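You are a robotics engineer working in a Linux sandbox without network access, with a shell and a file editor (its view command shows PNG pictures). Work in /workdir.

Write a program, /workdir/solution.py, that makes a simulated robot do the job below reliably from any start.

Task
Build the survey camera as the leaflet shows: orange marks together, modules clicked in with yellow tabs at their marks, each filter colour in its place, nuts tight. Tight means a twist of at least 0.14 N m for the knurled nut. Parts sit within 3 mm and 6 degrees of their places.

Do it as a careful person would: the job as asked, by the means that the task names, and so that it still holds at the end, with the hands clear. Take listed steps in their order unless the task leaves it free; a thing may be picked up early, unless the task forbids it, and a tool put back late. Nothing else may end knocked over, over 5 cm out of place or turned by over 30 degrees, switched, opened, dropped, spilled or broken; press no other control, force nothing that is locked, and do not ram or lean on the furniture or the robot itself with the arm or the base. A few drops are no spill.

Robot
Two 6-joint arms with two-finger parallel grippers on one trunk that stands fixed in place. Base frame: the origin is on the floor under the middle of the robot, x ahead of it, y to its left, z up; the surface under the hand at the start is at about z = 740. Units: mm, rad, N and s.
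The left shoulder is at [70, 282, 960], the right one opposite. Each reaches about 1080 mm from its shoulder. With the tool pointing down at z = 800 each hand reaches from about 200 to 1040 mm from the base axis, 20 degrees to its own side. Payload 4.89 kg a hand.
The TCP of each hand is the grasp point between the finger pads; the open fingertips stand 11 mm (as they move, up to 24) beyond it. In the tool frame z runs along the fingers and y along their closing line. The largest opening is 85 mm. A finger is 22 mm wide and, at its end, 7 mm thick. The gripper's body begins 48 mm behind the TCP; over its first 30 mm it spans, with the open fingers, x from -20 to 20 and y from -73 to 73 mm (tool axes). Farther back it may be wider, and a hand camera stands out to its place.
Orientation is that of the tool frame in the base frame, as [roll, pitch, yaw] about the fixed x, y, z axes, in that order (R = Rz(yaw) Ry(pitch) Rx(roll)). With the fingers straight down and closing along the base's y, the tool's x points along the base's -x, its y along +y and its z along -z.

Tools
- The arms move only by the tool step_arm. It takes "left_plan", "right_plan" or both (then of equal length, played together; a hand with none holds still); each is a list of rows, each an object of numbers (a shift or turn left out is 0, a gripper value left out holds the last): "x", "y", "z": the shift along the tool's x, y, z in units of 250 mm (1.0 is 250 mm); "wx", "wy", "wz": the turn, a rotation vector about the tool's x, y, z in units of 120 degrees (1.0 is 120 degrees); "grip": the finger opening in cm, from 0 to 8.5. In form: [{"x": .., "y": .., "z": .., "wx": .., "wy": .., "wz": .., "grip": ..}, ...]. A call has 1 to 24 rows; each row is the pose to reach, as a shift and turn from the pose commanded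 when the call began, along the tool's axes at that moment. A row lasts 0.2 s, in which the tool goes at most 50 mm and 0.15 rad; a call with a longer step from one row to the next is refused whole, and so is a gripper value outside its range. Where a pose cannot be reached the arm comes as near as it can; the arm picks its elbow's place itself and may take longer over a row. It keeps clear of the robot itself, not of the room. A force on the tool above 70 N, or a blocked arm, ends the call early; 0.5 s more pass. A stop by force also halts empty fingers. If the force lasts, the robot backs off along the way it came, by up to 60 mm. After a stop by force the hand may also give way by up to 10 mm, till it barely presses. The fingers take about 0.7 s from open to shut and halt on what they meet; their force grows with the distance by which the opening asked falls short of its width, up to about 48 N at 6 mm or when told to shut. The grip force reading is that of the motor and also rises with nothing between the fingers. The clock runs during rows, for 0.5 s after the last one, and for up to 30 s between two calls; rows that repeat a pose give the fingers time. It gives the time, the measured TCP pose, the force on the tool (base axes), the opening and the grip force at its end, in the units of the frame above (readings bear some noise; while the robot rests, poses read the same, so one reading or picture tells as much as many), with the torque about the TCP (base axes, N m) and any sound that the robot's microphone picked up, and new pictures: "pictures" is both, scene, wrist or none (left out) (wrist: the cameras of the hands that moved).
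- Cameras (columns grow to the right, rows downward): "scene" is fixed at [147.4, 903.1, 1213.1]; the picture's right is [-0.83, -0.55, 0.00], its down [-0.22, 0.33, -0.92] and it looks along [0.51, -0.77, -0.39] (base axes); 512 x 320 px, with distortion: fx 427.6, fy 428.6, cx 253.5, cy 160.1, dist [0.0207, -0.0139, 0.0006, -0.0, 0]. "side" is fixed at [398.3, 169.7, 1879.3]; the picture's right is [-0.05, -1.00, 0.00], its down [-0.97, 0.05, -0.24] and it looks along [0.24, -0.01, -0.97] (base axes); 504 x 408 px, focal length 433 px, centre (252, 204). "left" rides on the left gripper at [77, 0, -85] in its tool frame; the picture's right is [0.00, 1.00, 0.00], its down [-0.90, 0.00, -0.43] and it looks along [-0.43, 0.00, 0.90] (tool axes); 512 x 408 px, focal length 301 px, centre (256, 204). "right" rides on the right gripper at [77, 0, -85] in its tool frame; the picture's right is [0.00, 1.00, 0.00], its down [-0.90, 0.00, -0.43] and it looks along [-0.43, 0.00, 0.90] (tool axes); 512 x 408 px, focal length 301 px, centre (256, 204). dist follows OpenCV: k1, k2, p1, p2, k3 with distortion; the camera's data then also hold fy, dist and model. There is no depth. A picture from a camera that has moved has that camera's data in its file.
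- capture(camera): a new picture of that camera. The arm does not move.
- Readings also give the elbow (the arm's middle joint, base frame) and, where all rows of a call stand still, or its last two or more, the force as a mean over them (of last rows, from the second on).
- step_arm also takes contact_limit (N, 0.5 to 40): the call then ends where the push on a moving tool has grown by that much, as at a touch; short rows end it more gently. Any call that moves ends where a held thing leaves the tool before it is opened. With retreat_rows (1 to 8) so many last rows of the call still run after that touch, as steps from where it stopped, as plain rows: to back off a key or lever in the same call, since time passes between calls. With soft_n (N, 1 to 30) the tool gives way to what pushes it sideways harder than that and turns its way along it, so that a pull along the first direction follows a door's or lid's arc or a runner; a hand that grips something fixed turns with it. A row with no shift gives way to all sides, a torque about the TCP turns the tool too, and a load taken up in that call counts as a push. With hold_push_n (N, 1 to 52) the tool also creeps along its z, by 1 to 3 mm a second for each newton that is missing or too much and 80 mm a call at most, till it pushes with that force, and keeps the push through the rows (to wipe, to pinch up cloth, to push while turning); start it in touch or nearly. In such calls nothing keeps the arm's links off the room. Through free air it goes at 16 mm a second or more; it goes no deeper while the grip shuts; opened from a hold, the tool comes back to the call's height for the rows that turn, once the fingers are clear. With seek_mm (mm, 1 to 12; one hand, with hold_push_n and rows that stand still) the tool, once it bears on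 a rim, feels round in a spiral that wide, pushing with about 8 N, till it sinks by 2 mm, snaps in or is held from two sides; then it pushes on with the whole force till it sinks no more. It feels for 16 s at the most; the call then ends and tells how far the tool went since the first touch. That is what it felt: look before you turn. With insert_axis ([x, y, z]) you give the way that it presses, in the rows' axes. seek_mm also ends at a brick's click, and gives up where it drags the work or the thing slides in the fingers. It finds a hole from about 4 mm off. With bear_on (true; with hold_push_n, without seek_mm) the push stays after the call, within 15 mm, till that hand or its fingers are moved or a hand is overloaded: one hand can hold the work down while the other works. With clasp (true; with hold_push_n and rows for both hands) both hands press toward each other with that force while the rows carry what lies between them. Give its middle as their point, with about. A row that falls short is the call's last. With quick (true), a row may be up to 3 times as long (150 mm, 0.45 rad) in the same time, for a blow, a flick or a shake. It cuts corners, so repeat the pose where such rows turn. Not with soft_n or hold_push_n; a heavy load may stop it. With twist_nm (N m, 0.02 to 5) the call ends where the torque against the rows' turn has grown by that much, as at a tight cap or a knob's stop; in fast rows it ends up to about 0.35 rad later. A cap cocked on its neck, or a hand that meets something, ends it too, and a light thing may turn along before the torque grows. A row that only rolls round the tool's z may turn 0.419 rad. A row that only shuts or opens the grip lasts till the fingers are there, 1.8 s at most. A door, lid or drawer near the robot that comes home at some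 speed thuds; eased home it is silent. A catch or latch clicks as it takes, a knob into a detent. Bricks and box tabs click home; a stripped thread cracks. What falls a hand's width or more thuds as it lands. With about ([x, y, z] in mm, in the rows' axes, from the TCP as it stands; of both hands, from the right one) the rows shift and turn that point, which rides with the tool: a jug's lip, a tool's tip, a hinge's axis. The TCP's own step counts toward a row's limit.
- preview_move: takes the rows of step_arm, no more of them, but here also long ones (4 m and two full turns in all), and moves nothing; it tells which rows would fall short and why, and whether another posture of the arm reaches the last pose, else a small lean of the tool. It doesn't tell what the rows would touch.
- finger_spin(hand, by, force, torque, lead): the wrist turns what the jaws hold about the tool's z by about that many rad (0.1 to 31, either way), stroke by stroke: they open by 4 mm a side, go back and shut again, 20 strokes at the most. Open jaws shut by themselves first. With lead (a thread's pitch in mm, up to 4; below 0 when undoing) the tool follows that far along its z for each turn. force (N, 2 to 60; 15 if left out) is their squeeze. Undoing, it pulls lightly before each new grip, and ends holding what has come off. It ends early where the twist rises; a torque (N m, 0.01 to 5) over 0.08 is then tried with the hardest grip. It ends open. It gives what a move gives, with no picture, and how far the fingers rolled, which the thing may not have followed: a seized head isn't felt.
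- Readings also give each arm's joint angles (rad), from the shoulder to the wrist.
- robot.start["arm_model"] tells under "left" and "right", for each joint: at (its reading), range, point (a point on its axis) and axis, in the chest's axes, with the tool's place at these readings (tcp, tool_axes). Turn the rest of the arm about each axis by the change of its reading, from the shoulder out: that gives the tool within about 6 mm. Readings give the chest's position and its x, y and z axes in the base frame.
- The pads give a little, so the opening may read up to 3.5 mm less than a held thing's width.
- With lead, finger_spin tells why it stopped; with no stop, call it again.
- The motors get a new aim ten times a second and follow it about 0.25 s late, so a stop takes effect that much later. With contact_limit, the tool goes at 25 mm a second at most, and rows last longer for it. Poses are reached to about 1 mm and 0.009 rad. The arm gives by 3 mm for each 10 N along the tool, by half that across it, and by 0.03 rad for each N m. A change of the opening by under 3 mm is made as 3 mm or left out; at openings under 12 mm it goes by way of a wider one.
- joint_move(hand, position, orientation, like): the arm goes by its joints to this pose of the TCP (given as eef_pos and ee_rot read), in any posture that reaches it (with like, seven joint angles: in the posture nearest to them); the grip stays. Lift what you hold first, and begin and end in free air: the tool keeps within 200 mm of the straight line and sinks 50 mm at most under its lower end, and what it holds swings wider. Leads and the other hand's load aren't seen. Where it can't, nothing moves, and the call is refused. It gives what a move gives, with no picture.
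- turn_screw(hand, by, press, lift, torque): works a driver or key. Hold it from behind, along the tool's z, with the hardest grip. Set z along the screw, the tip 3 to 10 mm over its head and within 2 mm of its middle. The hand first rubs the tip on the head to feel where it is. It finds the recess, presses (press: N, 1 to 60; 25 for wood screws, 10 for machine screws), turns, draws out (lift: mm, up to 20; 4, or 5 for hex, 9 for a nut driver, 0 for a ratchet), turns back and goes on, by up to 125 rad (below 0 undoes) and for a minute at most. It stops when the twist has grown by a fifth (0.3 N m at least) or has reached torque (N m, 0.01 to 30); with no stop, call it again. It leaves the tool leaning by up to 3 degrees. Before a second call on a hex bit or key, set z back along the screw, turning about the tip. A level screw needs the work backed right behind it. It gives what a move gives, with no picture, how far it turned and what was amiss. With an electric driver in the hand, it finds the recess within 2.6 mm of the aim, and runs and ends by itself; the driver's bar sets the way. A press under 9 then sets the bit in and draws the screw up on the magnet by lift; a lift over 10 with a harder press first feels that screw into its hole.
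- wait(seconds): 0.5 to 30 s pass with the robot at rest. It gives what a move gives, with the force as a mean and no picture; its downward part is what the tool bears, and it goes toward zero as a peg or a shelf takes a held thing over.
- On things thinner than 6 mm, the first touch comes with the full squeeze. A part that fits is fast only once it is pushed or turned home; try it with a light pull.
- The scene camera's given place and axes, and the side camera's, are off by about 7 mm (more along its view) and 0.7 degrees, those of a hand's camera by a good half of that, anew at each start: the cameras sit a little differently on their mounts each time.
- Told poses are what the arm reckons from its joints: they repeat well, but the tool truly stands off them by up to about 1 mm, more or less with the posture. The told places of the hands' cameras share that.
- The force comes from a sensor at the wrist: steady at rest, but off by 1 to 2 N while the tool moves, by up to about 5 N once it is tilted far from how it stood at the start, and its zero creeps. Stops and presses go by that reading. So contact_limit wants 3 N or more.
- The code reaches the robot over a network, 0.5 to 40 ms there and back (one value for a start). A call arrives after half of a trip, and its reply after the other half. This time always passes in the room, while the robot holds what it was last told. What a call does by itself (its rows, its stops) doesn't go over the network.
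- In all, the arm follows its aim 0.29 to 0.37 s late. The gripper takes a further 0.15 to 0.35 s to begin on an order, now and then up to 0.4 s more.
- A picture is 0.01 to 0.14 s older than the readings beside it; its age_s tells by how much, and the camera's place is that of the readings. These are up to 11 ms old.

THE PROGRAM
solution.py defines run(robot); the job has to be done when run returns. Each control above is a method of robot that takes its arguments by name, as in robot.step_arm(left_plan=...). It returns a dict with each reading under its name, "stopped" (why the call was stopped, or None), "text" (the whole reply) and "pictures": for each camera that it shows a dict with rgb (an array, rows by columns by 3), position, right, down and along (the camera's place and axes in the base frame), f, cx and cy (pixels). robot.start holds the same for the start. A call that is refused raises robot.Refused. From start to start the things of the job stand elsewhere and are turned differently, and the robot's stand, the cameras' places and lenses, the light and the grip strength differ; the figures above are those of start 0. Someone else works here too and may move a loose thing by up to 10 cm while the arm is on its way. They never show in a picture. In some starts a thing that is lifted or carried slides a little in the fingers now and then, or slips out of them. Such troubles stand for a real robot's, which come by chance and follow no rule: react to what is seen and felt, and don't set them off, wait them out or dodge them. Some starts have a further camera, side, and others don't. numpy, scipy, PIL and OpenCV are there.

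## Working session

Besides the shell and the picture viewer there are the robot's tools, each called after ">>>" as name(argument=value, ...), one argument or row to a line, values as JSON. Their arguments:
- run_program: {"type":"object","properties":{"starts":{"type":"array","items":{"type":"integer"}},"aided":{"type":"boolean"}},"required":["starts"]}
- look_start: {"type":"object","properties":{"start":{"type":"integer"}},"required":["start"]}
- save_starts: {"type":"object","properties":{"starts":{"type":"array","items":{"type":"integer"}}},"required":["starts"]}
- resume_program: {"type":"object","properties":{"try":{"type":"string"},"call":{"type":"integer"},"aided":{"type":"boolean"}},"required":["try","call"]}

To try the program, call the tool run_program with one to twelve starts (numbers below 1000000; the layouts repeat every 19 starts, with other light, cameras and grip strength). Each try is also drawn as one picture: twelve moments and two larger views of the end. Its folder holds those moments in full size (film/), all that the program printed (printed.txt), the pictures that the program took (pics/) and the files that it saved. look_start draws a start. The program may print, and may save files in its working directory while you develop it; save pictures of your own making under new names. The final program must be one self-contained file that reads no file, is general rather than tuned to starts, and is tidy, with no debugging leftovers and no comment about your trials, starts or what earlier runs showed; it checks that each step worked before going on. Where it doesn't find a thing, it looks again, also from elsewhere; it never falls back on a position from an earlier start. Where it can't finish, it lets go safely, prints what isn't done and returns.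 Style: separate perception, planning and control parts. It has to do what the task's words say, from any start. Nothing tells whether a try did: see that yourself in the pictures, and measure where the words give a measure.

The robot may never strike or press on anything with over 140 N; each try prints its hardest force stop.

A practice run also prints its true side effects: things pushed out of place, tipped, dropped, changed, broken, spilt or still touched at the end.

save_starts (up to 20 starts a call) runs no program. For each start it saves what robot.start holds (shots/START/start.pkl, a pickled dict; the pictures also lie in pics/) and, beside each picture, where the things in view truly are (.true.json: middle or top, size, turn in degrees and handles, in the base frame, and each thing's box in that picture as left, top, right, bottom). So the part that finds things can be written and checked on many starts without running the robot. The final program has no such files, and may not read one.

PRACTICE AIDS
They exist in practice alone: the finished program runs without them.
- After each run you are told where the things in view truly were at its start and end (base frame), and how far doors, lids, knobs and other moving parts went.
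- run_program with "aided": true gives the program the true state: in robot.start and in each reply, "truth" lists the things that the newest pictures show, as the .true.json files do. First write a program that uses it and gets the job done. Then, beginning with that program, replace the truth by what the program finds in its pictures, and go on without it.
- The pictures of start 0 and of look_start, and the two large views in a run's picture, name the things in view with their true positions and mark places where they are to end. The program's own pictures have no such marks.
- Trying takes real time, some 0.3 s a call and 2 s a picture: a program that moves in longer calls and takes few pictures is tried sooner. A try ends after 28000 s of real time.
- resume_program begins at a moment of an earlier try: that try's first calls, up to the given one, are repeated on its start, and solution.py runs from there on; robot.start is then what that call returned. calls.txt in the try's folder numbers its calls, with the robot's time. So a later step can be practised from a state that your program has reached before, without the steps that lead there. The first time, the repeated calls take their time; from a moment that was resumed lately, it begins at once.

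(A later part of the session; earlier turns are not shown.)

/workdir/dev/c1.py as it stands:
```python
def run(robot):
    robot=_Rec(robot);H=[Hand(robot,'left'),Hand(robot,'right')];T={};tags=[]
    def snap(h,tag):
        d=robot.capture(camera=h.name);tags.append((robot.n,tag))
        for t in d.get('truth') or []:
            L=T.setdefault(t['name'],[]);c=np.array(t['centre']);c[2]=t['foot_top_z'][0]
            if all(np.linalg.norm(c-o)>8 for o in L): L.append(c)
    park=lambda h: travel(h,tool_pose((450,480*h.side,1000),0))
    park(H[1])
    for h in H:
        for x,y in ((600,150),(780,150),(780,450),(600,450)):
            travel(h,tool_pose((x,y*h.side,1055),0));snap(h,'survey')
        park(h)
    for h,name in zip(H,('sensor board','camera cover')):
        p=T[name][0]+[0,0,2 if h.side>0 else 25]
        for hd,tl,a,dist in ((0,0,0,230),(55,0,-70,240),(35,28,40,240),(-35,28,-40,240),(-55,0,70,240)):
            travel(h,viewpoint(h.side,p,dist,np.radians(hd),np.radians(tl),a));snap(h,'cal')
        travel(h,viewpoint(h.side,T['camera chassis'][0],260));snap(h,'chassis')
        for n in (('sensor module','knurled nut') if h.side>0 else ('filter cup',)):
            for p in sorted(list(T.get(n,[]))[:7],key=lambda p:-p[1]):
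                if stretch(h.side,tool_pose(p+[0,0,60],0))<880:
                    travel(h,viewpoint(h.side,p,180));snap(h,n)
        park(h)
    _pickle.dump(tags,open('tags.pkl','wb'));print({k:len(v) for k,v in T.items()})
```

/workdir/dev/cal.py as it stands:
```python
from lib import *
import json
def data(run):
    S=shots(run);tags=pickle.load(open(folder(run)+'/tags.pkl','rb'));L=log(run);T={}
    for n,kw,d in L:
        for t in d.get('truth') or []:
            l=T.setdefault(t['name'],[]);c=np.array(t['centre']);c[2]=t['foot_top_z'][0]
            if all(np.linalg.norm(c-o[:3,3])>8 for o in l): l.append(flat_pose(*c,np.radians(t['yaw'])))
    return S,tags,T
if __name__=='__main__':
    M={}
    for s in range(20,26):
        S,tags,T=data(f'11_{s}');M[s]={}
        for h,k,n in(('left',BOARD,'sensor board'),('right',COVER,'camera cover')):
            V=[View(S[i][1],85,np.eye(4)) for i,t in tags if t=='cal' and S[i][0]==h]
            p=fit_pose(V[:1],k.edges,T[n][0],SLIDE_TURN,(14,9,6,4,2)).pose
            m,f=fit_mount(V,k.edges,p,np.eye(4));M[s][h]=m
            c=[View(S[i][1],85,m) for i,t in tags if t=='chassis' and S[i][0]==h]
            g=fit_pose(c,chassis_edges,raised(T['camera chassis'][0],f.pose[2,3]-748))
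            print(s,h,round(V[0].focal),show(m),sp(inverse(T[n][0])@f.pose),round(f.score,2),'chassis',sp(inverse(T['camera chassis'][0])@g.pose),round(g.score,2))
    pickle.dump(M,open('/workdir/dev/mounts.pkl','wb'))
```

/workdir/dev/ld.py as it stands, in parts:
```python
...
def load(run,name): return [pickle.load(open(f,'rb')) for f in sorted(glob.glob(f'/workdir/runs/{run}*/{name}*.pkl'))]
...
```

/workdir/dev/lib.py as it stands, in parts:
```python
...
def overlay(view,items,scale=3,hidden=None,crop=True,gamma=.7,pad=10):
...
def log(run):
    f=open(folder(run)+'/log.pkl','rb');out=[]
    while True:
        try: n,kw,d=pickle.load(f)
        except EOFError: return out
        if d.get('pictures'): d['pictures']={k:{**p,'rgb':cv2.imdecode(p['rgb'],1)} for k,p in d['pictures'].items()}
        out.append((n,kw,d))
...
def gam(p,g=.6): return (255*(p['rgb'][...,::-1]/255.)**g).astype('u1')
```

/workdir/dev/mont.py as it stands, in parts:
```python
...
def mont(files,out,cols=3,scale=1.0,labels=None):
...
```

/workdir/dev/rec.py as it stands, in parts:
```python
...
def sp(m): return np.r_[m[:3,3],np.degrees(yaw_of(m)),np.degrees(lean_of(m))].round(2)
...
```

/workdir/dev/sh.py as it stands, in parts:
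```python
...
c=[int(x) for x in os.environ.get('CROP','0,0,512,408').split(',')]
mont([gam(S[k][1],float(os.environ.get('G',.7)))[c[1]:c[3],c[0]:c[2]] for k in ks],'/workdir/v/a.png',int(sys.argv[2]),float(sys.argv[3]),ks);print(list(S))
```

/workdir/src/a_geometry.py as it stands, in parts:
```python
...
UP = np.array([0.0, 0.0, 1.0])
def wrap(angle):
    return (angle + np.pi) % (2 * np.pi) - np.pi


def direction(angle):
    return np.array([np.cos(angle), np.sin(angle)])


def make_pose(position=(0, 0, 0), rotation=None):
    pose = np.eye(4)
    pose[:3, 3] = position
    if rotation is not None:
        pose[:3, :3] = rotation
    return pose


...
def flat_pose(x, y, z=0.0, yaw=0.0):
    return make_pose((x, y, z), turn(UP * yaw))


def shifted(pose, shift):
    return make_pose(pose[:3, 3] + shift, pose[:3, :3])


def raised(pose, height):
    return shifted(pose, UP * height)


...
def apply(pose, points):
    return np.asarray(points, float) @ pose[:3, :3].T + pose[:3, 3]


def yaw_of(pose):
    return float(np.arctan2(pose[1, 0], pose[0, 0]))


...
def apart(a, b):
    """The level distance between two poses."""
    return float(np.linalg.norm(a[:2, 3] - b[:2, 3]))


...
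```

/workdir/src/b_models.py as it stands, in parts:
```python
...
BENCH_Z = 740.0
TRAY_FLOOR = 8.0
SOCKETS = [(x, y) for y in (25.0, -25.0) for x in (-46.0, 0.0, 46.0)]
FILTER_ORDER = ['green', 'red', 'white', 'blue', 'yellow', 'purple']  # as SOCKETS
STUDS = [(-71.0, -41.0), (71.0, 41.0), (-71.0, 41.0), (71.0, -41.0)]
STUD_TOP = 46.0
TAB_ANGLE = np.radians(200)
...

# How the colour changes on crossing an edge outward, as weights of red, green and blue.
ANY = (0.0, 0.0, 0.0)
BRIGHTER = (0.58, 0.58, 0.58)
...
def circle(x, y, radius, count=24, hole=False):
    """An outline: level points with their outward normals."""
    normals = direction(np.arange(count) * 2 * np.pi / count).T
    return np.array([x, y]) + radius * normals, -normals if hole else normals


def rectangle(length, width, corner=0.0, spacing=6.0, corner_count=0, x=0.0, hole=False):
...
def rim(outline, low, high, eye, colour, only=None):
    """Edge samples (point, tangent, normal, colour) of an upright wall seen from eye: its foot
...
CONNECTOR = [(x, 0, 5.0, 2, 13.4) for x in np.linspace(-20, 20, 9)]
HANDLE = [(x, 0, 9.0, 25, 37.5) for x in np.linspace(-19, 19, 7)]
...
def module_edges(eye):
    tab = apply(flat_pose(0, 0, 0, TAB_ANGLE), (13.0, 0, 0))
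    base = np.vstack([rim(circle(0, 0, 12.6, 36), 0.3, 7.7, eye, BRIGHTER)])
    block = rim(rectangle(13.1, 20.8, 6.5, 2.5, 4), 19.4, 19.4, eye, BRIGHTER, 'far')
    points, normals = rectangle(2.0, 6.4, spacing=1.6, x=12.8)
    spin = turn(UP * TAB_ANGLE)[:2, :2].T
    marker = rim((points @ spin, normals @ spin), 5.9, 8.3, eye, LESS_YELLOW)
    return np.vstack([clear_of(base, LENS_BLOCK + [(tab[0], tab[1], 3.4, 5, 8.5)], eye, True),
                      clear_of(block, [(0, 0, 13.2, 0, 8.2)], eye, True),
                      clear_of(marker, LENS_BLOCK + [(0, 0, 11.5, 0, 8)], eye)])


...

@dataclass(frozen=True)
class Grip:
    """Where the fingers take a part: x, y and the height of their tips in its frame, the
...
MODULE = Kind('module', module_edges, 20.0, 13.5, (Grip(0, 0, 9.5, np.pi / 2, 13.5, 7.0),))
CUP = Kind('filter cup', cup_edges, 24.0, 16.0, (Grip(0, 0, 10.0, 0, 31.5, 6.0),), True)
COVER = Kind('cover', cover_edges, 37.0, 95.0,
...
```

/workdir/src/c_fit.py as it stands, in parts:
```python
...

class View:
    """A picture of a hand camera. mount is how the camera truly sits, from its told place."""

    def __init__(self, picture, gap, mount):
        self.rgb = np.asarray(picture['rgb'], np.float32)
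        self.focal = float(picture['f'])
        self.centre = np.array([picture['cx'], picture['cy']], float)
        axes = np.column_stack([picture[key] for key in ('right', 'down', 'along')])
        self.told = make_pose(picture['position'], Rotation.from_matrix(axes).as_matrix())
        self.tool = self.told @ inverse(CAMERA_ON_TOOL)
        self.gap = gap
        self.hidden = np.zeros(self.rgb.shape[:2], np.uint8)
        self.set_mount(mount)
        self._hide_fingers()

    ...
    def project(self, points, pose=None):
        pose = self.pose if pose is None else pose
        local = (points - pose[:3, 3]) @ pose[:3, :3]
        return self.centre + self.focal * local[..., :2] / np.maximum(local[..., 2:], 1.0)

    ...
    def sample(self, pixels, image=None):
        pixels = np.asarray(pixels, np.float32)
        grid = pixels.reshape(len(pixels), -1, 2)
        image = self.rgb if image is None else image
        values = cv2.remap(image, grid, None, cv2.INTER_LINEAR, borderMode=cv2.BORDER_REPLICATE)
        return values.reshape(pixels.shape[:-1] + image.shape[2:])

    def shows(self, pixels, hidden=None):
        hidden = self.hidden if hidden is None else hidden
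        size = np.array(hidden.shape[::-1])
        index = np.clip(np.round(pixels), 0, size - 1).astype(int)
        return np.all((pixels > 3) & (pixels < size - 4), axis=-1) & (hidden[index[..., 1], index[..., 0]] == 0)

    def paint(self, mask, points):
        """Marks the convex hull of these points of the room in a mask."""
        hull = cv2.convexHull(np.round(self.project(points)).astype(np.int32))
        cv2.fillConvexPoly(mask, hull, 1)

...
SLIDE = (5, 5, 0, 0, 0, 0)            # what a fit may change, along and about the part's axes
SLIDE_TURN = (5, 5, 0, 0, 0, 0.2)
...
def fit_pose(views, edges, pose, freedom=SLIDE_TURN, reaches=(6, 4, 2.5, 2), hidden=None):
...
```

```bash
cd /workdir; python3 - <<'E'
s=open('src/b_models.py').read()
s=s.replace("TRAY_FLOOR = 8.0\n","TRAY_FLOOR = 8.0\nTRAY_RIM = 25.0\n")
s=s.replace('''# How the colour changes''','''# Hues, as the logarithms of red over green and of blue over green.
BENCH_HUE = (-0.30, 0.20)
TRAY_HUE = (0.62, -0.08)
FILTER_HUES = {'green': (-0.66, -0.47), 'red': (0.92, -0.05), 'white': (0.0, 0.0),
               'blue': (-0.37, 0.54), 'yellow': (0.19, -1.15), 'purple': (0.35, 0.58)}

# How the colour changes''')
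s=s[:s.index('@dataclass(frozen=True)\nclass Grip')]+'''def discs(points, radius, top):
    return [(x, y, radius, top) for x, y in points]


def slab(length, width, top, radius=8.0):
    """Discs that fill a rectangle."""
    xs, ys = (np.linspace(radius - size / 2, size / 2 - radius, int(size / radius)) for size in (length, width))
    return discs(itertools.product(xs, ys), radius, top)


@dataclass(frozen=True)
class Grip:
    """Where the fingers take a part: x, y and the height of their tips in its frame, the width
    there, and the tool's heading in that frame (None where the part is round)."""
    x: float
    y: float
    tips: float
    width: float
    heading: float = None


@dataclass(frozen=True, eq=False)
class Kind:
    """A kind of part. face is the height of most of its edges; body, what it takes up, as discs
    (x, y, radius, top); mark, the places of its orange mark."""
    name: str
    edges: object
    height: float
    face: float
    body: list
    grips: list
    mark: list = None

    @property
    def round(self):
        return len(self.body) == 1 and self.grips[0].heading is None

    @property
    def radius(self):
        return max(np.hypot(x, y) + radius for x, y, radius, _ in self.body)


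CHASSIS = Kind('chassis', chassis_edges, STUD_TOP, 11.7,
               slab(166, 106, 12) + discs(STUDS, 4.5, 34) + discs(STUDS, 2.5, STUD_TOP),
               [Grip(x, y, 18.0, 9.0) for x, y in STUDS],
               [(-23, -46, 4), (-23, -48, 4), (-23, -53, 7), (-23, -51.5, 12)])
BOARD = Kind('board', board_edges, 13.5, 3.0, slab(128, 86, 5.7) + discs([c[:2] for c in CONNECTOR], 4, 13.5),
             [Grip(0, 0, 7.0, 8.0, 0.0), Grip(0, 0, 7.0, 48.0, np.pi / 2)], [(-23, -39, 2), (-23, -40, 2)])
COVER = Kind('cover', cover_edges, 37.0, 25.0, slab(166, 106, 25) + discs([c[:2] for c in HANDLE], 7, 37),
             [Grip(0, 0, 27.5, 14.5, 0.0), Grip(0, 0, 27.5, 50.0, np.pi / 2)], [(-23, -46, 25), (-23, -48, 25)])
MODULE = Kind('module', module_edges, 20.0, 9.0, [(0, 0, 13.0, 20)], [Grip(0, 0, 9.5, 14.0, np.pi / 2)])
CUP = Kind('filter cup', cup_edges, 24.0, 12.0, [(0, 0, 16.0, 24)], [Grip(0, 0, 10.0, 31.5)])
NUT = Kind('nut', nut_edges, 12.0, 7.0, [(0, 0, 8.8, 12)], [Grip(0, 0, 3.0, 17.2)])


@dataclass(eq=False)
class Part:
    """A part as it was seen. score tells how well its edges fitted, and mark how plainly the
    mark showed that tells its way round."""
    kind: Kind
    pose: np.ndarray
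    score: float = 1.0
    mark: float = 1.0
    colour: str = ''

    @property
    def name(self):
        return f'{self.colour} {self.kind.name}'.strip()

    @property
    def place(self):
        return self.pose[:2, 3]
'''
open('src/b_models.py','w').write(s)
s=open('src/c_fit.py').read()
s=s.replace('''        self.rgb = np.asarray(picture['rgb'], np.float32)
''','''        self.rgb = np.asarray(picture['rgb'], np.float32)
        self.tones, self.bench, self.tray = sort_colours(self.rgb)
''')
s=s.replace('''class View:''','''def tones_of(rgb):
    """The two hue values and the logarithm of the brightness."""
    logs = np.log(rgb + 4)
    return np.stack([logs[..., 0] - logs[..., 1], logs[..., 2] - logs[..., 1], np.log(rgb.mean(axis=-1) + 4)], -1)


def sort_colours(rgb):
    """A picture's tones, with the light's cast and strength taken out (the bench has brightness
    0), and the masks of bench and tray."""
    tones = tones_of(cv2.GaussianBlur(rgb, (0, 0), 0.8))
    sparse = tones[::4, ::4].reshape(-1, 3)
    sparse = sparse[sparse[:, 2] > np.percentile(sparse[:, 2], 90) - 1.0]
    casts = np.vstack([(sparse - tone)[np.linalg.norm(sparse[:, :2] - tone[:2], axis=1) < 0.17]
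                       for tone in ((*BENCH_HUE, 0.0), (*TRAY_HUE, 0.35))])
    tones -= np.median(casts, axis=0) if len(casts) > 100 else (0, 0, np.median(sparse[:, 2]))
    bench = (np.linalg.norm(tones[..., :2] - BENCH_HUE, axis=2) < 0.14) & (np.abs(tones[..., 2]) < 0.55)
    tray = (np.linalg.norm(tones[..., :2] - TRAY_HUE, axis=2) < 0.24) & (tones[..., 2] > -0.6)
    return tones, bench.astype(np.float32), tray.astype(np.float32)


class View:''')
s=s.replace('''    def shows(self''','''    def at(self, points, image):
        """What an image of this view holds at points of the room."""
        return self.sample(self.project(np.asarray(points, float)), image)

    def shows(self''')
open('src/c_fit.py','w').write(s)
E
cat > src/c_kfind.py <<'E'


# ======================================================================================
# Perception: finding the parts in a picture
# ======================================================================================


class Grid:
    """Square cells on the bench, as the pixels of a picture from straight above."""

    def __init__(self, low, high, step):
        self.low, self.step = np.asarray(low, float), step
        self.shape = tuple(int(n) + 1 for n in (np.asarray(high) - self.low) / step)

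    def place(self, cells):
        return self.low + np.asarray(cells) * self.step

    def cell(self, places):
        cells = np.round((np.asarray(places)[..., :2] - self.low) / self.step).astype(int)
        return tuple(np.moveaxis(np.clip(cells, 0, np.subtract(self.shape, 1)), -1, 0))

    def points(self, z):
        places = self.place(np.moveaxis(np.indices(self.shape), 0, -1))
        return np.dstack([places, np.full(self.shape, z)])

    def pixels(self, view, z):
        """Where the view shows each cell at this level, and whether it does so, steeply enough."""
        points = self.points(z)
        pixels = view.project(points)
        steep = np.linalg.norm(points[..., :2] - view.eye[:2], axis=2) < 1.5 * (view.eye[2] - z)
        return pixels, view.shows(pixels) & steep


def peaks_of(image, spacing, floor):
    """The cells that top their surroundings, highest first."""
    size = 2 * int(spacing) + 1
    cells = np.argwhere((image == cv2.dilate(image, np.ones((size, size), np.uint8))) & (image > floor))
    return cells[np.argsort(-image[tuple(cells.T)])]


def ring(pose, radius, z, count=24):
    return apply(pose, np.c_[circle(0, 0, radius, count)[0], np.full(count, z)])


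def ground_round(view, points):
    """The shares of bench and of tray among those of the points that the view shows."""
    points = points[view.shows(view.project(points))]
    return (view.at(points, view.bench).mean(), view.at(points, view.tray).mean()) if len(points) else (0.0, 0.0)


def stood_on_ground(view, pose, points, bench_z):
    """The pose, slid along the line of sight onto the bench or tray that shows at these points
    of the part's frame; None where something else lies round it."""
    bench, tray = ground_round(view, apply(pose, points))
    if bench + tray < 0.45:
        return None
    z = bench_z + (TRAY_FLOOR if tray > 2.2 * bench else 0.0)
    return shifted(pose, view.ground(view.project(pose[:3, 3]), z) - pose[:3, 3])


def turned_to_mark(view, kind, fit):
    """A chassis, board or cover with its ends told apart by the orange mark."""
    def orange(pose):
        spots = np.array(kind.mark, float)
        here, left, right = (view.at(apply(pose, spots + (x, 0, 0)), view.tones) @ (0.7, -0.7, 0) for x in (0, -13, 13))
        seen = view.shows(view.project(apply(pose, spots)))
        return float(np.max(seen * np.minimum(here - np.maximum(left, right), here - 0.2)))

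    poses = [fit.pose, fit.pose @ flat_pose(0, 0, 0, np.pi)]
    marks = [max(orange(pose), 0.0) for pose in poses]
    return Part(kind, poses[int(np.argmax(marks))], fit.score, abs(marks[0] - marks[1]))


def edge_field(view, grid, z):
    """For each cell, the direction of the edge that crosses it, as cosine and sine of twice its angle."""
    pixels, seen = grid.pixels(view, z)
    top = view.sample(pixels, np.log(cv2.GaussianBlur(view.rgb, (0, 0), 0.8) + 20))
    dx, dy = (cv2.Sobel(top, cv2.CV_32F, 1 - k, k) / 8 for k in (1, 0))
    double = np.dstack([np.sum(dx * dx - dy * dy, axis=2), np.sum(2 * dx * dy, axis=2)])
    double /= np.linalg.norm(double, axis=2, keepdims=True) + 0.05 ** 2
    return cv2.GaussianBlur(double * seen[..., None], (0, 0), 0.8)


def likely_poses(view, kind, grid, z):
    """Where the edges of a long part could lie in the view, best first."""
    rows = kind.edges(np.array([0, 0, 1e4]))
    half = int(kind.radius / grid.step) + 2
    field = edge_field(view, grid, z + kind.face)
    yaws = np.radians(np.arange(0, 180, 4))
    agreement = np.zeros((len(yaws),) + grid.shape, np.float32)
    for yaw, total in zip(yaws, agreement):
        cells = np.round(apply(flat_pose(0, 0, 0, yaw), rows[:, :3])[:, :2] / grid.step).astype(int) + half
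        angles = 2 * (np.arctan2(rows[:, 7], rows[:, 6]) + yaw)
        for channel, weights in enumerate(direction(angles) / len(rows)):
            stencil = np.zeros((2 * half + 1,) * 2, np.float32)
            np.add.at(stencil, tuple(cells.T), weights)
            total += cv2.filter2D(field[..., channel], -1, stencil, borderType=cv2.BORDER_CONSTANT)
    return [flat_pose(*grid.place(cell), z, yaws[agreement[:, cell[0], cell[1]].argmax()])
            for cell in peaks_of(agreement.max(axis=0), 3, 0.15)[:5]]


def find_long_part(view, kind, centre, span, bench_z):
    """The chassis, the board or the cover, if it lies within span of the centre."""
    grid = Grid(centre - span - kind.radius, centre + span + kind.radius, 2.5)
    outline = rectangle(*np.ptp(np.array(kind.body)[:, :2], axis=0) + 50, spacing=12)[0]
    best = None
    for pose in likely_poses(view, kind, grid, bench_z + (kind is not CHASSIS) * TRAY_FLOOR):
        pose = stood_on_ground(view, pose, np.c_[outline, np.zeros(len(outline))], bench_z)
        if pose is None:
            continue
        fit = fit_pose([view], kind.edges, pose)
        if fit.count > 0.5 * len(kind.edges(UP * 1e4)) and fit.score > (best.score if best else 0.55):
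            best = fit
    return turned_to_mark(view, kind, best) if best else None


def cup_colour(view, pose):
    """The filter colour that shows all round a cup's top, or None."""
    hues = view.at(np.vstack([ring(pose, 10.3, 24), ring(pose, 13.6, 18.3)]), view.tones)
    hue = np.median(hues, axis=0)
    colour = min(FILTER_HUES, key=lambda name: np.linalg.norm(hue[:2] - FILTER_HUES[name]))
    even = np.mean(np.linalg.norm(hues[:, :2] - hue[:2], axis=1) < 0.2 + 0.15 * np.linalg.norm(hue[:2]))
    bright = hue[2] > (0.1 if colour == 'white' else -0.85)
    plain = np.linalg.norm(hue[:2] - FILTER_HUES[colour]) < min(0.35, np.linalg.norm(hue[:2] - BENCH_HUE),
                                                                np.linalg.norm(hue[:2] - TRAY_HUE))
    return colour if even > 0.7 and bright and plain else None


def yellow_at(view, points):
    tones = view.at(points, view.tones)
    return np.maximum(-tones[:, 1] - 0.3 - 0.5 * np.maximum(tones[:, 0] - 0.3, 0), 0) * (tones[:, 2] > -1.0)


def tab_of(view, pose):
    """The yaw that a module's yellow tab gives it, and how plainly the tab shows. A tab that
    doesn't show is behind the lens."""
    angles = yaw_of(pose) + np.arange(72) * 2 * np.pi / 72
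    yellow = np.max([yellow_at(view, ring(pose, radius, 7.6, 72)) for radius in (11.8, 12.8, 13.8)], axis=0)
    yellow = ndimage.gaussian_filter1d(yellow, 2.0, mode='wrap')
    away = pose[:2, 3] - view.eye[:2]
    angle = angles[yellow.argmax()] if yellow.max() > 0.03 else np.arctan2(away[1], away[0])
    return angle - TAB_ANGLE, float(yellow.max())


def darkness(view, pose, radius, z):
    return np.mean(view.at(ring(pose, radius, z), view.tones)[:, 2] < -0.35)


def fit_small_part(view, kind, pose):
    """The module, cup or nut near this pose, if the view shows one there."""
    per_pixel = np.linalg.norm(view.eye - pose[:3, 3]) / view.focal
    reaches = (max(3.0, 4.5 / per_pixel), max(2.5, 2.5 / per_pixel), 2)
    if kind is MODULE:
        pose = flat_pose(*pose[:3, 3], tab_of(view, pose)[0])
        pose = fit_pose([view], kind.edges, pose, SLIDE, reaches[:2]).pose
        pose = flat_pose(*pose[:3, 3], tab_of(view, pose)[0])
        fit = fit_pose([view], kind.edges, pose, SLIDE_TURN, reaches[1:])
        part = Part(kind, fit.pose, fit.score, tab_of(view, fit.pose)[1])
        looks_right = darkness(view, fit.pose, 10.3, 6.0) > 0.55
    else:
        fit = fit_pose([view], kind.edges, pose, SLIDE, reaches)
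        part = Part(kind, fit.pose, fit.score, colour=cup_colour(view, fit.pose) if kind is CUP else '')
        looks_right = part.colour if kind is CUP else (
            darkness(view, fit.pose, 6.0, 9.0) > 0.7 and sum(ground_round(view, ring(fit.pose, 14.5, 7.0))) > 0.6)
    whole = view.shows(view.project(ring(fit.pose, kind.radius, kind.face))).mean() > 0.8
    return part if looks_right and whole and fit.score > 0.55 else None


def blobs(view, grid, z, known):
    """The places, at level z, of the small patches that are neither bench, tray nor a known part."""
    ground = (np.maximum(view.bench, view.tray) > 0).astype(np.uint8)
    ground = cv2.morphologyEx(ground, cv2.MORPH_OPEN, np.ones((3, 3), np.uint8))
    for part in known:
        view.paint(ground, hull_of(part.kind, part.pose, part.kind.face))
    pixels, seen = grid.pixels(view, z)
    things = (view.sample(pixels, ground) == 0) & seen
    holes, count = ndimage.label(~things)
    things |= (np.bincount(holes.ravel()) * grid.step ** 2 < 200)[holes]
    depth = cv2.GaussianBlur(cv2.distanceTransform(things.astype(np.uint8), cv2.DIST_L2, 5), (0, 0), 1.0) * grid.step
    return [np.r_[grid.place(cell), z] for cell in peaks_of(depth, 7 / grid.step, 4.5) if depth[tuple(cell)] < 22]


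def hull_of(kind, pose, height=None, margin=0.0):
    """Points round a part's body, up to this height."""
    body = np.array(kind.body)
    rays = direction(np.arange(24) * np.pi / 12).T
    outer = body[np.argmax(body[:, :2] @ rays.T + body[:, 2:3], axis=0)]
    outline = outer[:, :2] + (outer[:, 2:3] + margin) * rays
    return apply(pose, [(x, y, z) for x, y in outline for z in (0, kind.height if height is None else height)])


def find_small_parts(view, centre, span, bench_z, known=()):
    """The modules, cups and nuts that stand within span of the centre."""
    found = []
    for point in blobs(view, Grid(centre - span, centre + span, 1.2), bench_z + 12, known):
        if any(np.linalg.norm(view.project(point) - view.project(apply(part.pose, UP * 12)))
               * np.linalg.norm(view.eye - point) / view.focal < part.kind.radius for part in found):
            continue
        ground = stood_on_ground(view, make_pose(point), ring(np.eye(4), 24, 0), bench_z)
        if ground is None:
            continue
        guesses = []
        for kind, height in ((CUP, CUP.face), (CUP, CUP.height), (MODULE, MODULE.face), (NUT, NUT.face)):
            x, y, _ = view.ground(view.project(point), ground[2, 3] + height)
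            guesses.append(fit_small_part(view, kind, flat_pose(x, y, ground[2, 3])))
        guesses = [part for part in guesses if part]
        if guesses:
            found.append(max(guesses, key=lambda part: part.score + 0.3 * (part.kind is CUP)))
    return found
E
cat > dev/t2.py <<'E'
from cal import *
import time
MM=pickle.load(open('/workdir/dev/mounts.pkl','rb'))
N={'camera chassis':CHASSIS,'sensor board':BOARD,'camera cover':COVER,'sensor module':MODULE,'filter cup':CUP,'knurled nut':NUT}
def draw(v,parts):
    im=gam({'rgb':v.rgb},.8).copy()
    for p in parts:
        u=v.project(p.pose[:3,3]+[0,0,p.kind.face]);cv2.putText(im,(p.colour[:2] or p.kind.name[:3])+'%d'%(p.score*99),(int(u[0])+8,int(u[1])),0,.4,(0,255,0),1)
        cv2.polylines(im,[cv2.convexHull(v.project(hull_of(p.kind,p.pose,p.kind.face)).astype('i4'))],1,(0,255,255),1)
    return im
if __name__=='__main__':
  ims=[]
  for s in map(int,sys.argv[1:]):
    S,tags,T=data(f'11_{s}');row={}
    for i,t in tags:
        if t!='survey': continue
        v=View(S[i][1],85,MM[s][S[i][0]]);t0=time.time();c=v.eye[:2]+[150,0]
        big=[p for p in (find_long_part(v,k,c,np.array([200,300]),740.5) for k in (CHASSIS,BOARD,COVER)) if p];t1=time.time()
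        sm=find_small_parts(v,c,np.array([300,450]),740.5,big);o=[]
        for p in big+sm:
            n=[n for n in N if N[n] is p.kind][0];q=min(T[n],key=lambda q:apart(q,p.pose));e=apart(q,p.pose)
            dy=np.degrees(wrap(yaw_of(p.pose)-yaw_of(q)))
            if p.kind.mark or (p.kind is not NUT and (e>3 or abs(q[2,3]-p.pose[2,3])>3)) or (p.kind is MODULE and abs(dy)>15): o.append(f'{p.name[:9]} s{p.score:.2f} m{p.mark:.2f} e{e:.0f} y{dy:.0f}')
        print(s,i,'%.1f %.1f'%(t1-t0,time.time()-t1),len(sm),' | '.join(o));ims.append(draw(v,big+sm))
  mont(ims[:12],'/workdir/v/a.png',4,.8)
E
cd dev; python3 t2.py 23 20 21
```

```text
23 3 1.4 0.3 8 board s0.82 m0.13 e5 y-1 | green fil s0.90 m1.00 e3 y-151 | purple fi s0.79 m1.00 e6 y33 | module s0.71 m0.07 e4 y4 | module s0.94 m0.00 e3 y32
23 5 1.3 0.3 11 chassis s0.68 m0.14 e3 y1 | board s0.81 m0.15 e3 y-1 | purple fi s0.84 m1.00 e3 y33 | module s0.60 m0.00 e4 y-81 | module s0.76 m0.02 e2 y86 | module s0.94 m0.00 e3 y3 | module s0.71 m0.00 e4 y9
23 7 1.3 0.2 6 board s0.79 m0.21 e3 y-1
23 9 1.3 0.1 5 module s0.71 m0.22 e3 y-1 | module s0.63 m0.00 e5 y-48 | module s0.71 m0.00 e4 y-29 | module s0.74 m0.00 e5 y-68
23 12 1.2 0.3 8 cover s0.93 m0.03 e2 y-0
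23 14 1.2 0.4 9 chassis s0.88 m0.02 e2 y0 | cover s0.93 m0.18 e1 y-1
23 16 1.3 0.2 4 cover s1.00 m0.14 e2 y-0 | module s0.66 m0.00 e1033 y135
23 18 1.3 0.2 0 
20 3 1.2 6.1 7 chassis s0.85 m0.23 e1 y-0 | board s0.80 m0.20 e1 y-0 | module s0.67 m0.00 e2 y137
20 5 1.3 0.1 2 chassis s0.98 m0.22 e0 y0 | board s0.89 m0.42 e1 y-0
20 7 1.3 0.1 0 
20 9 1.3 7.1 3 board s0.80 m0.26 e1 y-0 | module s0.84 m0.00 e1 y27
20 12 1.6 3.7 12 chassis s0.91 m0.09 e1 y0 | board s0.83 m0.16 e2 y0 | cover s0.87 m0.11 e1 y0 | module s0.66 m0.00 e1 y48 | module s0.77 m0.00 e1 y-25
20 14 1.4 0.1 2 chassis s0.96 m0.13 e0 y0 | board s0.92 m0.00 e1 y-180 | cover s0.98 m0.30 e0 y0 | module s0.63 m0.00 e1 y-16
20 16 1.4 0.1 1 cover s0.99 m0.38 e1 y0
20 18 1.3 4.7 6 chassis s0.98 m0.02 e1 y0 | cover s0.89 m0.10 e1 y0
21 3 1.5 0.3 8 board s0.82 m0.14 e1 y-0
21 5 1.4 0.3 9 chassis s0.85 m0.17 e2 y-0 | board s0.81 m0.21 e1 y0
21 7 1.4 0.2 5 board s0.81 m0.27 e1 y0 | module s0.75 m0.03 e2 y50
21 9 1.4 0.3 6 module s0.84 m0.00 e2 y32 | module s0.69 m0.00 e473 y-112 | module s1.00 m0.27 e3 y5
21 12 1.4 0.3 9 chassis s0.76 m0.06 e1 y-0 | cover s0.93 m0.01 e1 y0
21 14 1.3 0.5 10 chassis s0.88 m0.09 e1 y0 | cover s0.94 m0.22 e1 y0 | module s0.63 m0.00 e6 y-155
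21 16 1.3 0.2 3 cover s0.98 m0.19 e1 y0
21 18 1.4 0.1 3 
```

View /workdir/v/a.png

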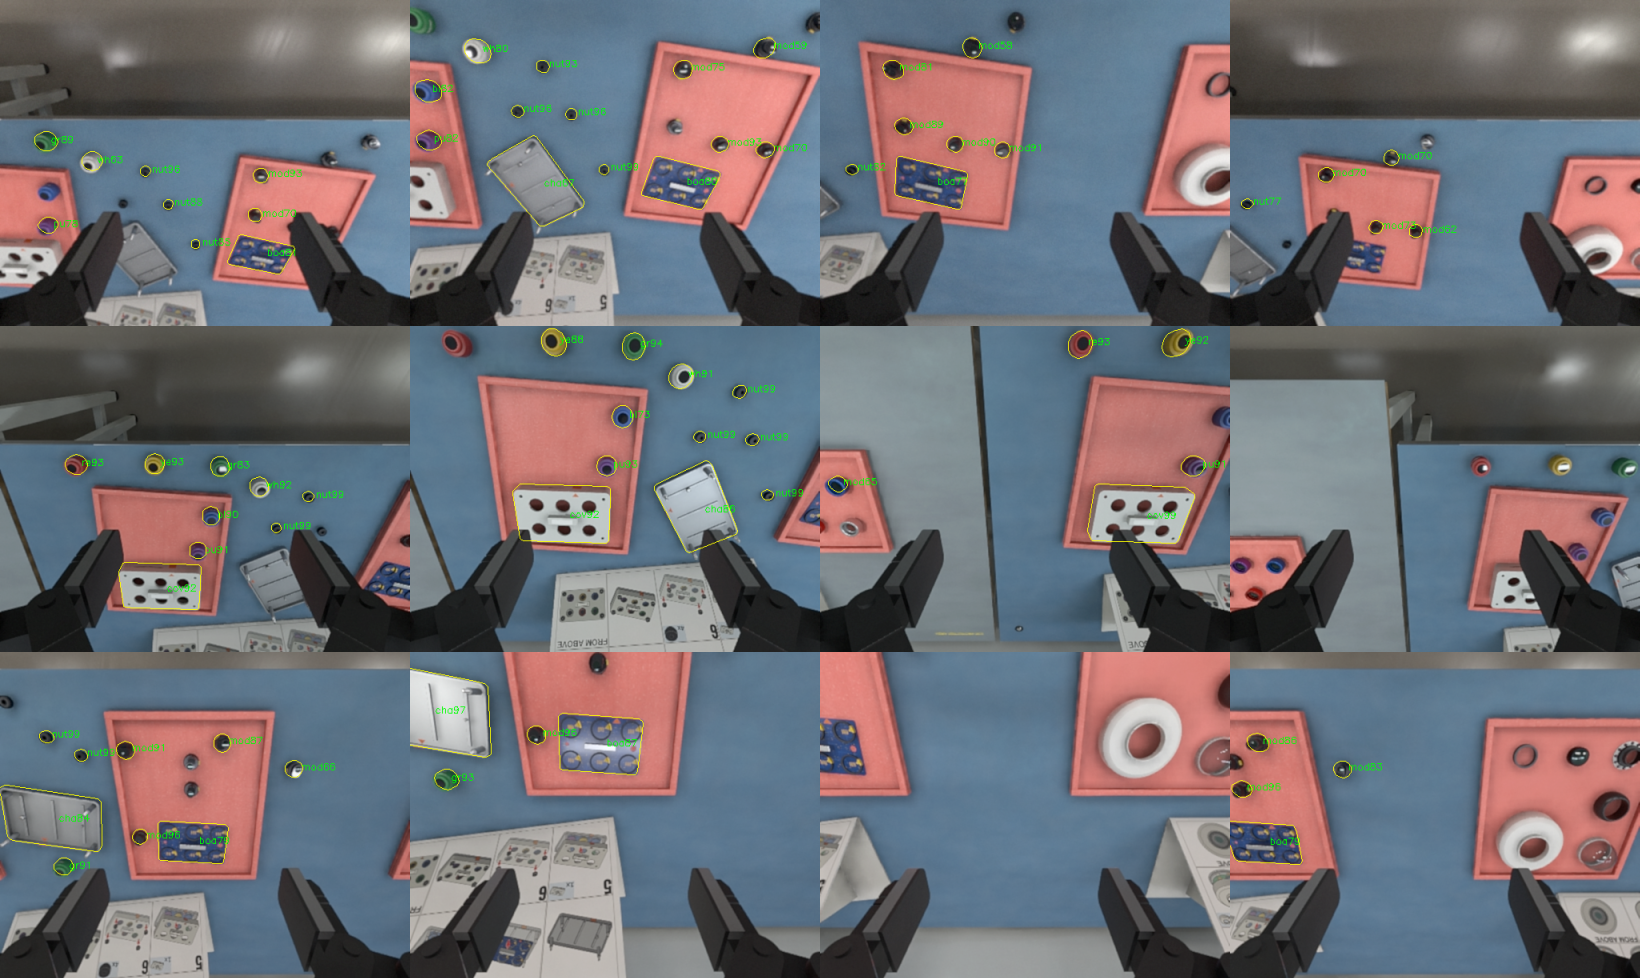

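```bash
cd /workdir; python3 - <<'E'
s=open('src/c_kfind.py').read()
s=s.replace('''    return cells[np.argsort(-image[tuple(cells.T)])]
''','''    taken, peaks = np.zeros(image.shape, np.uint8), []
    for cell in cells[np.argsort(-image[tuple(cells.T)])]:
        if not taken[tuple(cell)]:
            peaks.append(cell)
            cv2.circle(taken, (int(cell[1]), int(cell[0])), size, 1, -1)
    return peaks
''')
s=s.replace('''        looks_right = darkness(view, fit.pose, 10.3, 6.0) > 0.55
''','''        body = ring(fit.pose, 10.3, 6.0)
        looks_right = darkness(view, body) > 0.25 and sum(ground_round(view, body)) < 0.35
''')
s=s.replace('''def darkness(view, pose, radius, z):
    return np.mean(view.at(ring(pose, radius, z), view.tones)[:, 2] < -0.35)''','''def darkness(view, points):
    return np.mean(view.at(points, view.tones)[:, 2] < -0.3)''')
s=s.replace("darkness(view, fit.pose, 6.0, 9.0) > 0.7 and sum(ground_round(view, ring(fit.pose, 14.5, 7.0))) > 0.6)","darkness(view, ring(fit.pose, 6.5, 8.0)) > 0.5 and sum(ground_round(view, ring(fit.pose, 14.5, 7.0))) > 0.6)")
open('src/c_kfind.py','w').write(s)
s=open('src/b_models.py').read()
s=s.replace("19.4, 19.4, eye, BRIGHTER, 'far')","19.4, 19.4, eye, ANY, 'far')").replace("base = np.vstack([rim(circle(0, 0, 12.6, 36), 0.3, 7.7, eye, BRIGHTER)])","base = rim(circle(0, 0, 12.6, 36), 0.3, 7.7, eye, BRIGHTER)")
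open('src/b_models.py','w').write(s)
E
cat > dev/t3.py <<'E'
from t2 import *
ims=[];E={}
for s in range(20,26):
    S,tags,T=data(f'11_{s}');o=[]
    for i,t in tags:
        if t not in N: continue
        v=View(S[i][1],85,MM[s][S[i][0]]);q=min(T[t],key=lambda p:np.linalg.norm(v.project(p[:3,3])-v.centre));t0=time.time()
        sm=find_small_parts(v,q[:2,3],130,740.5);p=min(sm,key=lambda p:apart(p.pose,q),default=None)
        if p is None or apart(p.pose,q)>5 or p.kind is not N[t]: o.append('MISS');ims.append(draw(v,sm));continue
        if p.kind is MODULE: o.append(f'[s{p.score:.2f} m{p.mark:.2f} e{(p.pose-q)[:3,3].round(1)} y{np.degrees(wrap(yaw_of(p.pose)-yaw_of(q))):.0f}]');ims.append(overlay(v,[(p.kind.edges,p.pose)],4,pad=6))
        else: o.append(f'{p.name[:3]}{p.score:.2f}')
    print(s,round(time.time()-t0,2),' '.join(o))
mont([cv2.resize(i,(200,200)) for i in ims],'/workdir/v/a.png',8,1)
E
cd dev; python3 t3.py
```

```text
20 0.08 [s0.88 m0.30 e[ 0.7 -0.8  0.5] y1] [s0.97 m0.50 e[0.8 0.2 0.5] y-1] [s0.98 m0.32 e[0.6 0.  0.5] y-1] [s0.98 m0.28 e[0.5 0.2 0.5] y-1] [s0.89 m0.34 e[0.3 0.  0.5] y-1] [s0.82 m0.00 e[0.7 0.  0.5] y-5] nut1.00 gre0.89 blu0.94 whi0.99 yel0.93 pur0.97 red0.91
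21 0.08 [s1.00 m0.73 e[0.9 0.9 0.5] y1] [s0.82 m0.30 e[0.6 0.6 0.5] y3] [s0.95 m0.53 e[0.2 1.3 0.5] y-0] MISS [s1.00 m0.42 e[0.3 0.3 0.5] y0] [s0.84 m0.74 e[0.9 0.8 0.5] y1] nut1.00 pur0.96 blu0.96 whi0.99 red0.84 gre0.84 yel0.96
22 0.04 [s0.95 m0.60 e[0.7 0.9 0.5] y1] [s0.97 m0.32 e[0.9 0.9 0.5] y-3] [s0.93 m0.19 e[0.5 0.7 0.5] y-1] [s0.97 m0.00 e[0.8 0.7 0.5] y-2] [s0.85 m0.51 e[1.1 0.8 0.5] y-1] [s0.95 m0.14 e[0.6 1.3 0.5] y-1] nut1.00 red0.97 whi1.00 pur0.96 yel0.96 blu0.88 gre0.93
23 0.08 [s0.83 m0.00 e[0.1 0.3 0.5] y15] [s0.73 m0.01 e[0.7 0.6 0.5] y-36] [s0.71 m0.51 e[ 1.3 -0.7  0.5] y-2] [s1.00 m0.22 e[-0.1  0.1  0.5] y-6] [s1.00 m0.00 e[ 0.  -0.2  0.5] y3] [s0.92 m0.60 e[ 0.7 -0.4  0.5] y-0] nut1.00 whi0.97 gre0.91 blu0.87 pur0.88 yel1.00 red0.93
24 0.1 [s0.77 m0.00 e[0.8 1.  0.5] y-21] [s0.93 m0.30 e[0.8 0.5 0.5] y-0] [s0.94 m0.61 e[0.7 0.7 0.5] y0] [s0.94 m0.54 e[0.7 0.5 0.5] y1] [s0.95 m0.45 e[1.1 0.3 0.5] y-1] [s0.70 m0.23 e[0.6 1.  0.5] y-1] nut1.00 yel1.00 gre0.87 blu0.93 whi0.97 pur0.94 red0.97
25 0.1 [s0.97 m0.63 e[1.8 1.1 0.5] y-0] [s0.93 m0.32 e[1.6 0.8 0.5] y0] [s0.93 m0.37 e[2.4 1.1 0.5] y-0] [s0.76 m0.30 e[1.9 0.8 0.5] y-0] [s0.85 m0.42 e[2.4 1.2 0.5] y-1] [s0.74 m0.27 e[2.3 0.9 0.5] y-0] nut1.00 pur0.96 whi1.00 yel0.96 blu0.91 gre0.84 red0.96
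```

View /workdir/v/a.png

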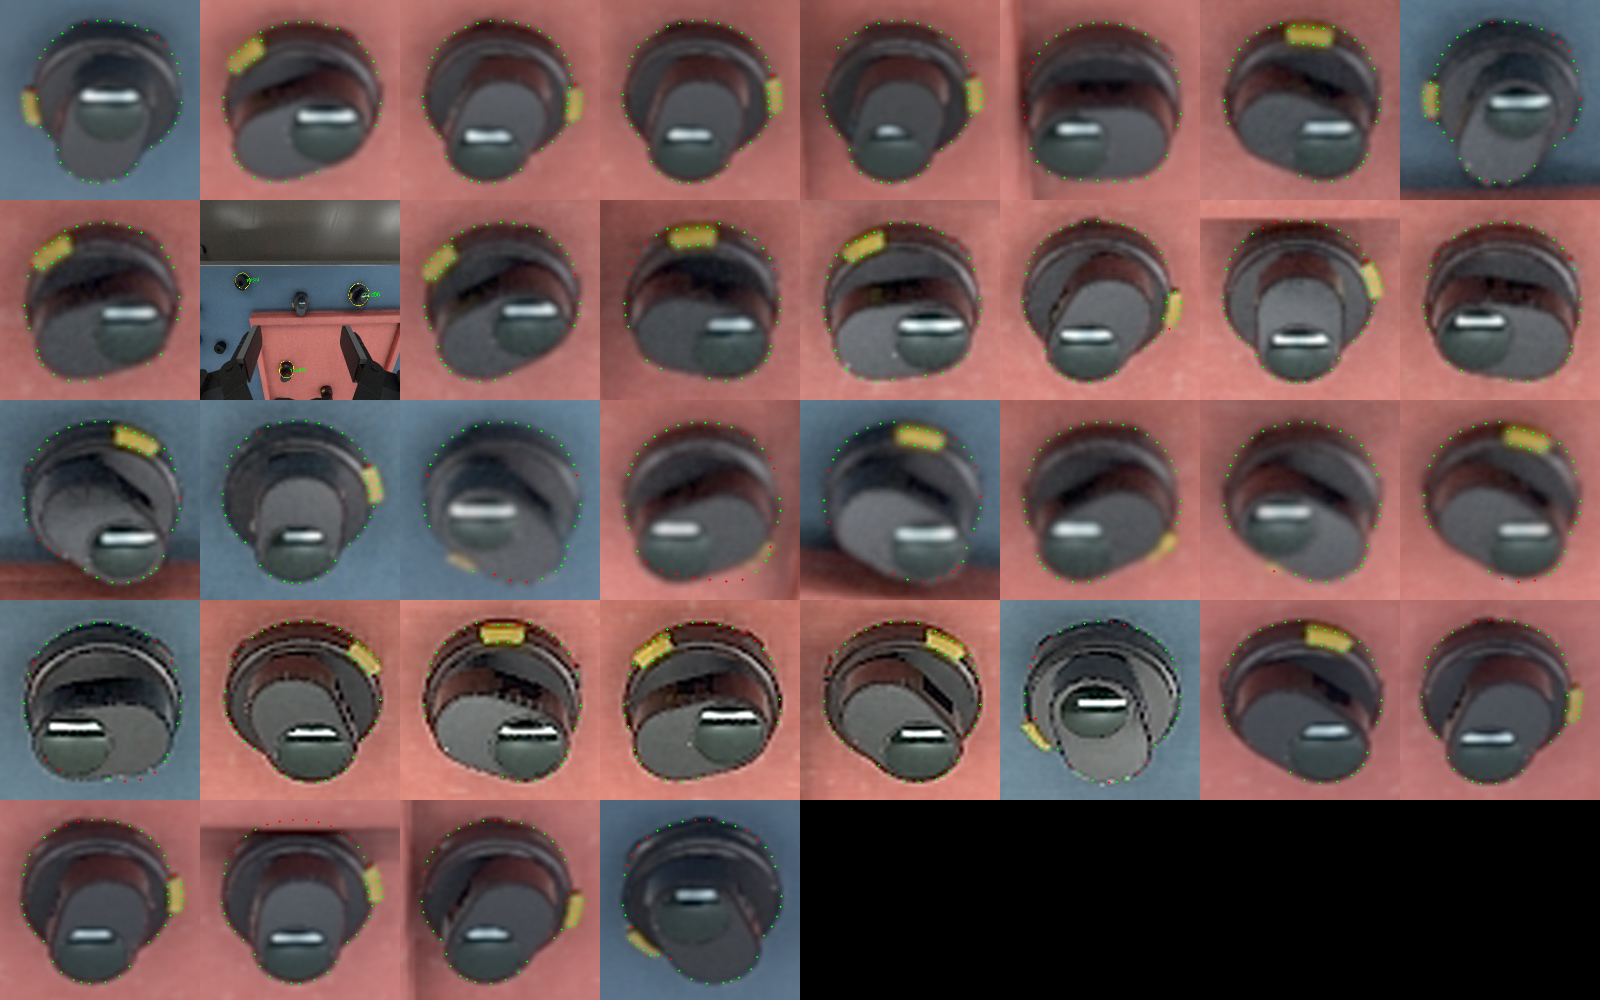

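```bash
cd /workdir/dev; cat > t4.py <<'E'
from t2 import *
s=21;S,tags,T=data(f'11_{s}');i=[i for i,t in tags if t=='sensor module'][3]
v=View(S[i][1],85,MM[s][S[i][0]]);q=min(T['sensor module'],key=lambda p:np.linalg.norm(v.project(p[:3,3])-v.centre))
print(sp(q));g=Grid(q[:2,3]-130,q[:2,3]+130,1.2)
for p in blobs(v,g,752.5,[]): print(p,ground_round(v,ring(make_pose(p),24,0)))
f=fit_pose([v],module_edges,raised(q,.5));print(f.score,darkness(v,ring(f.pose,10.3,6)),ground_round(v,ring(f.pose,10.3,6)))
mont([gam({'rgb':v.rgb}),(np.dstack([v.bench,v.hidden*.3,v.tray])*255).astype('u1')],'../v/a.png',2,1.3)
E
python3 t4.py
```

```text
[672. 179. 740.  81.   0.]
[674.  178.6 752.5] (np.float32(0.5416667), np.float32(0.3841146))
[783.2 151.  752.5] (np.float32(0.0), np.float32(0.89038086))
[660.8 263.8 752.5] (np.float32(0.7239583), np.float32(0.17317708))
[642.8  98.2 752.5] (np.float32(0.7552083), np.float32(0.0))
0.8048780487804879 0.8333333333333334 (np.float32(0.0), np.float32(0.0))
```

View /workdir/v/a.png

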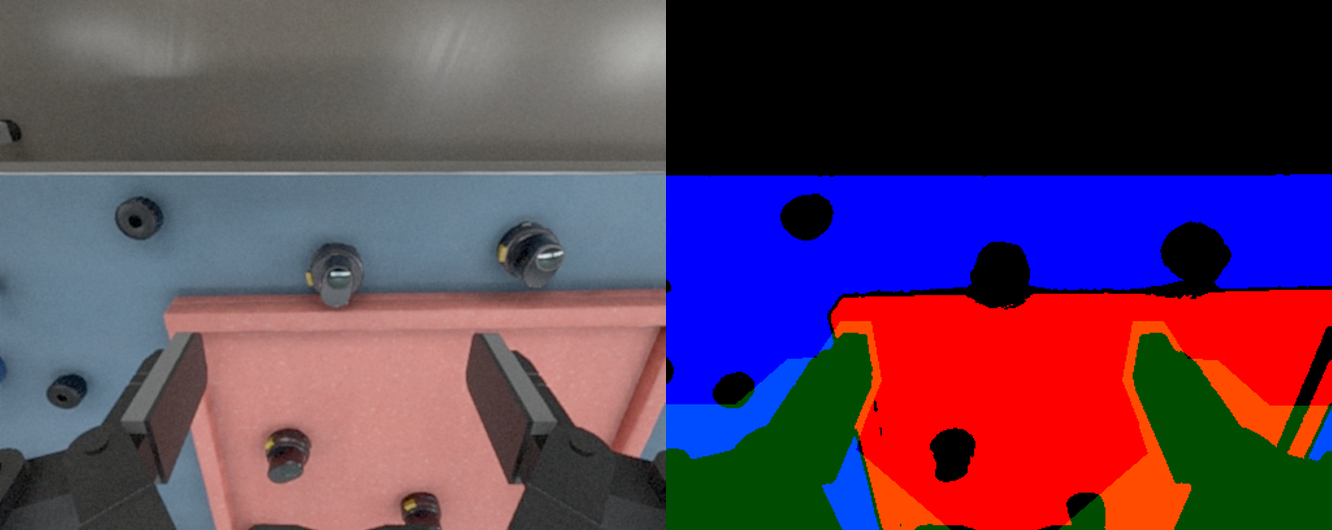

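```bash
cd /workdir/dev; cat >> t4.py <<'E'
p=np.array([674,178.6,752.5]);x,y,_=v.ground(v.project(p),749.5);pose=flat_pose(x,y,740.5);print(sp(pose),tab_of(v,pose))
pose=flat_pose(x,y,740.5,tab_of(v,pose)[0])
for r in (7.5,4.2,2,2): 
    f=fit_pose([v],module_edges,pose,SLIDE,(r,));pose=f.pose;print(sp(pose),f.score,tab_of(v,pose))
E
python3 t4.py | tail -5
```

```text
[675.62 178.61 740.5    0.     0.  ] (np.float64(1.1344640137963142), 0.3296561539173126)
[675.23 179.17 740.5   65.     0.  ] 0.27906976744186046 (np.float64(1.2217304763960306), 0.33421802520751953)
[675.92 179.04 740.5   65.     0.  ] 0.3953488372093023 (np.float64(1.1344640137963142), 0.3399449586868286)
[676.24 178.97 740.5   65.     0.  ] 0.4186046511627907 (np.float64(1.1344640137963142), 0.338987797498703)
[676.51 178.89 740.5   65.     0.  ] 0.4418604651162791 (np.float64(1.0471975511965979), 0.3339860737323761)
```

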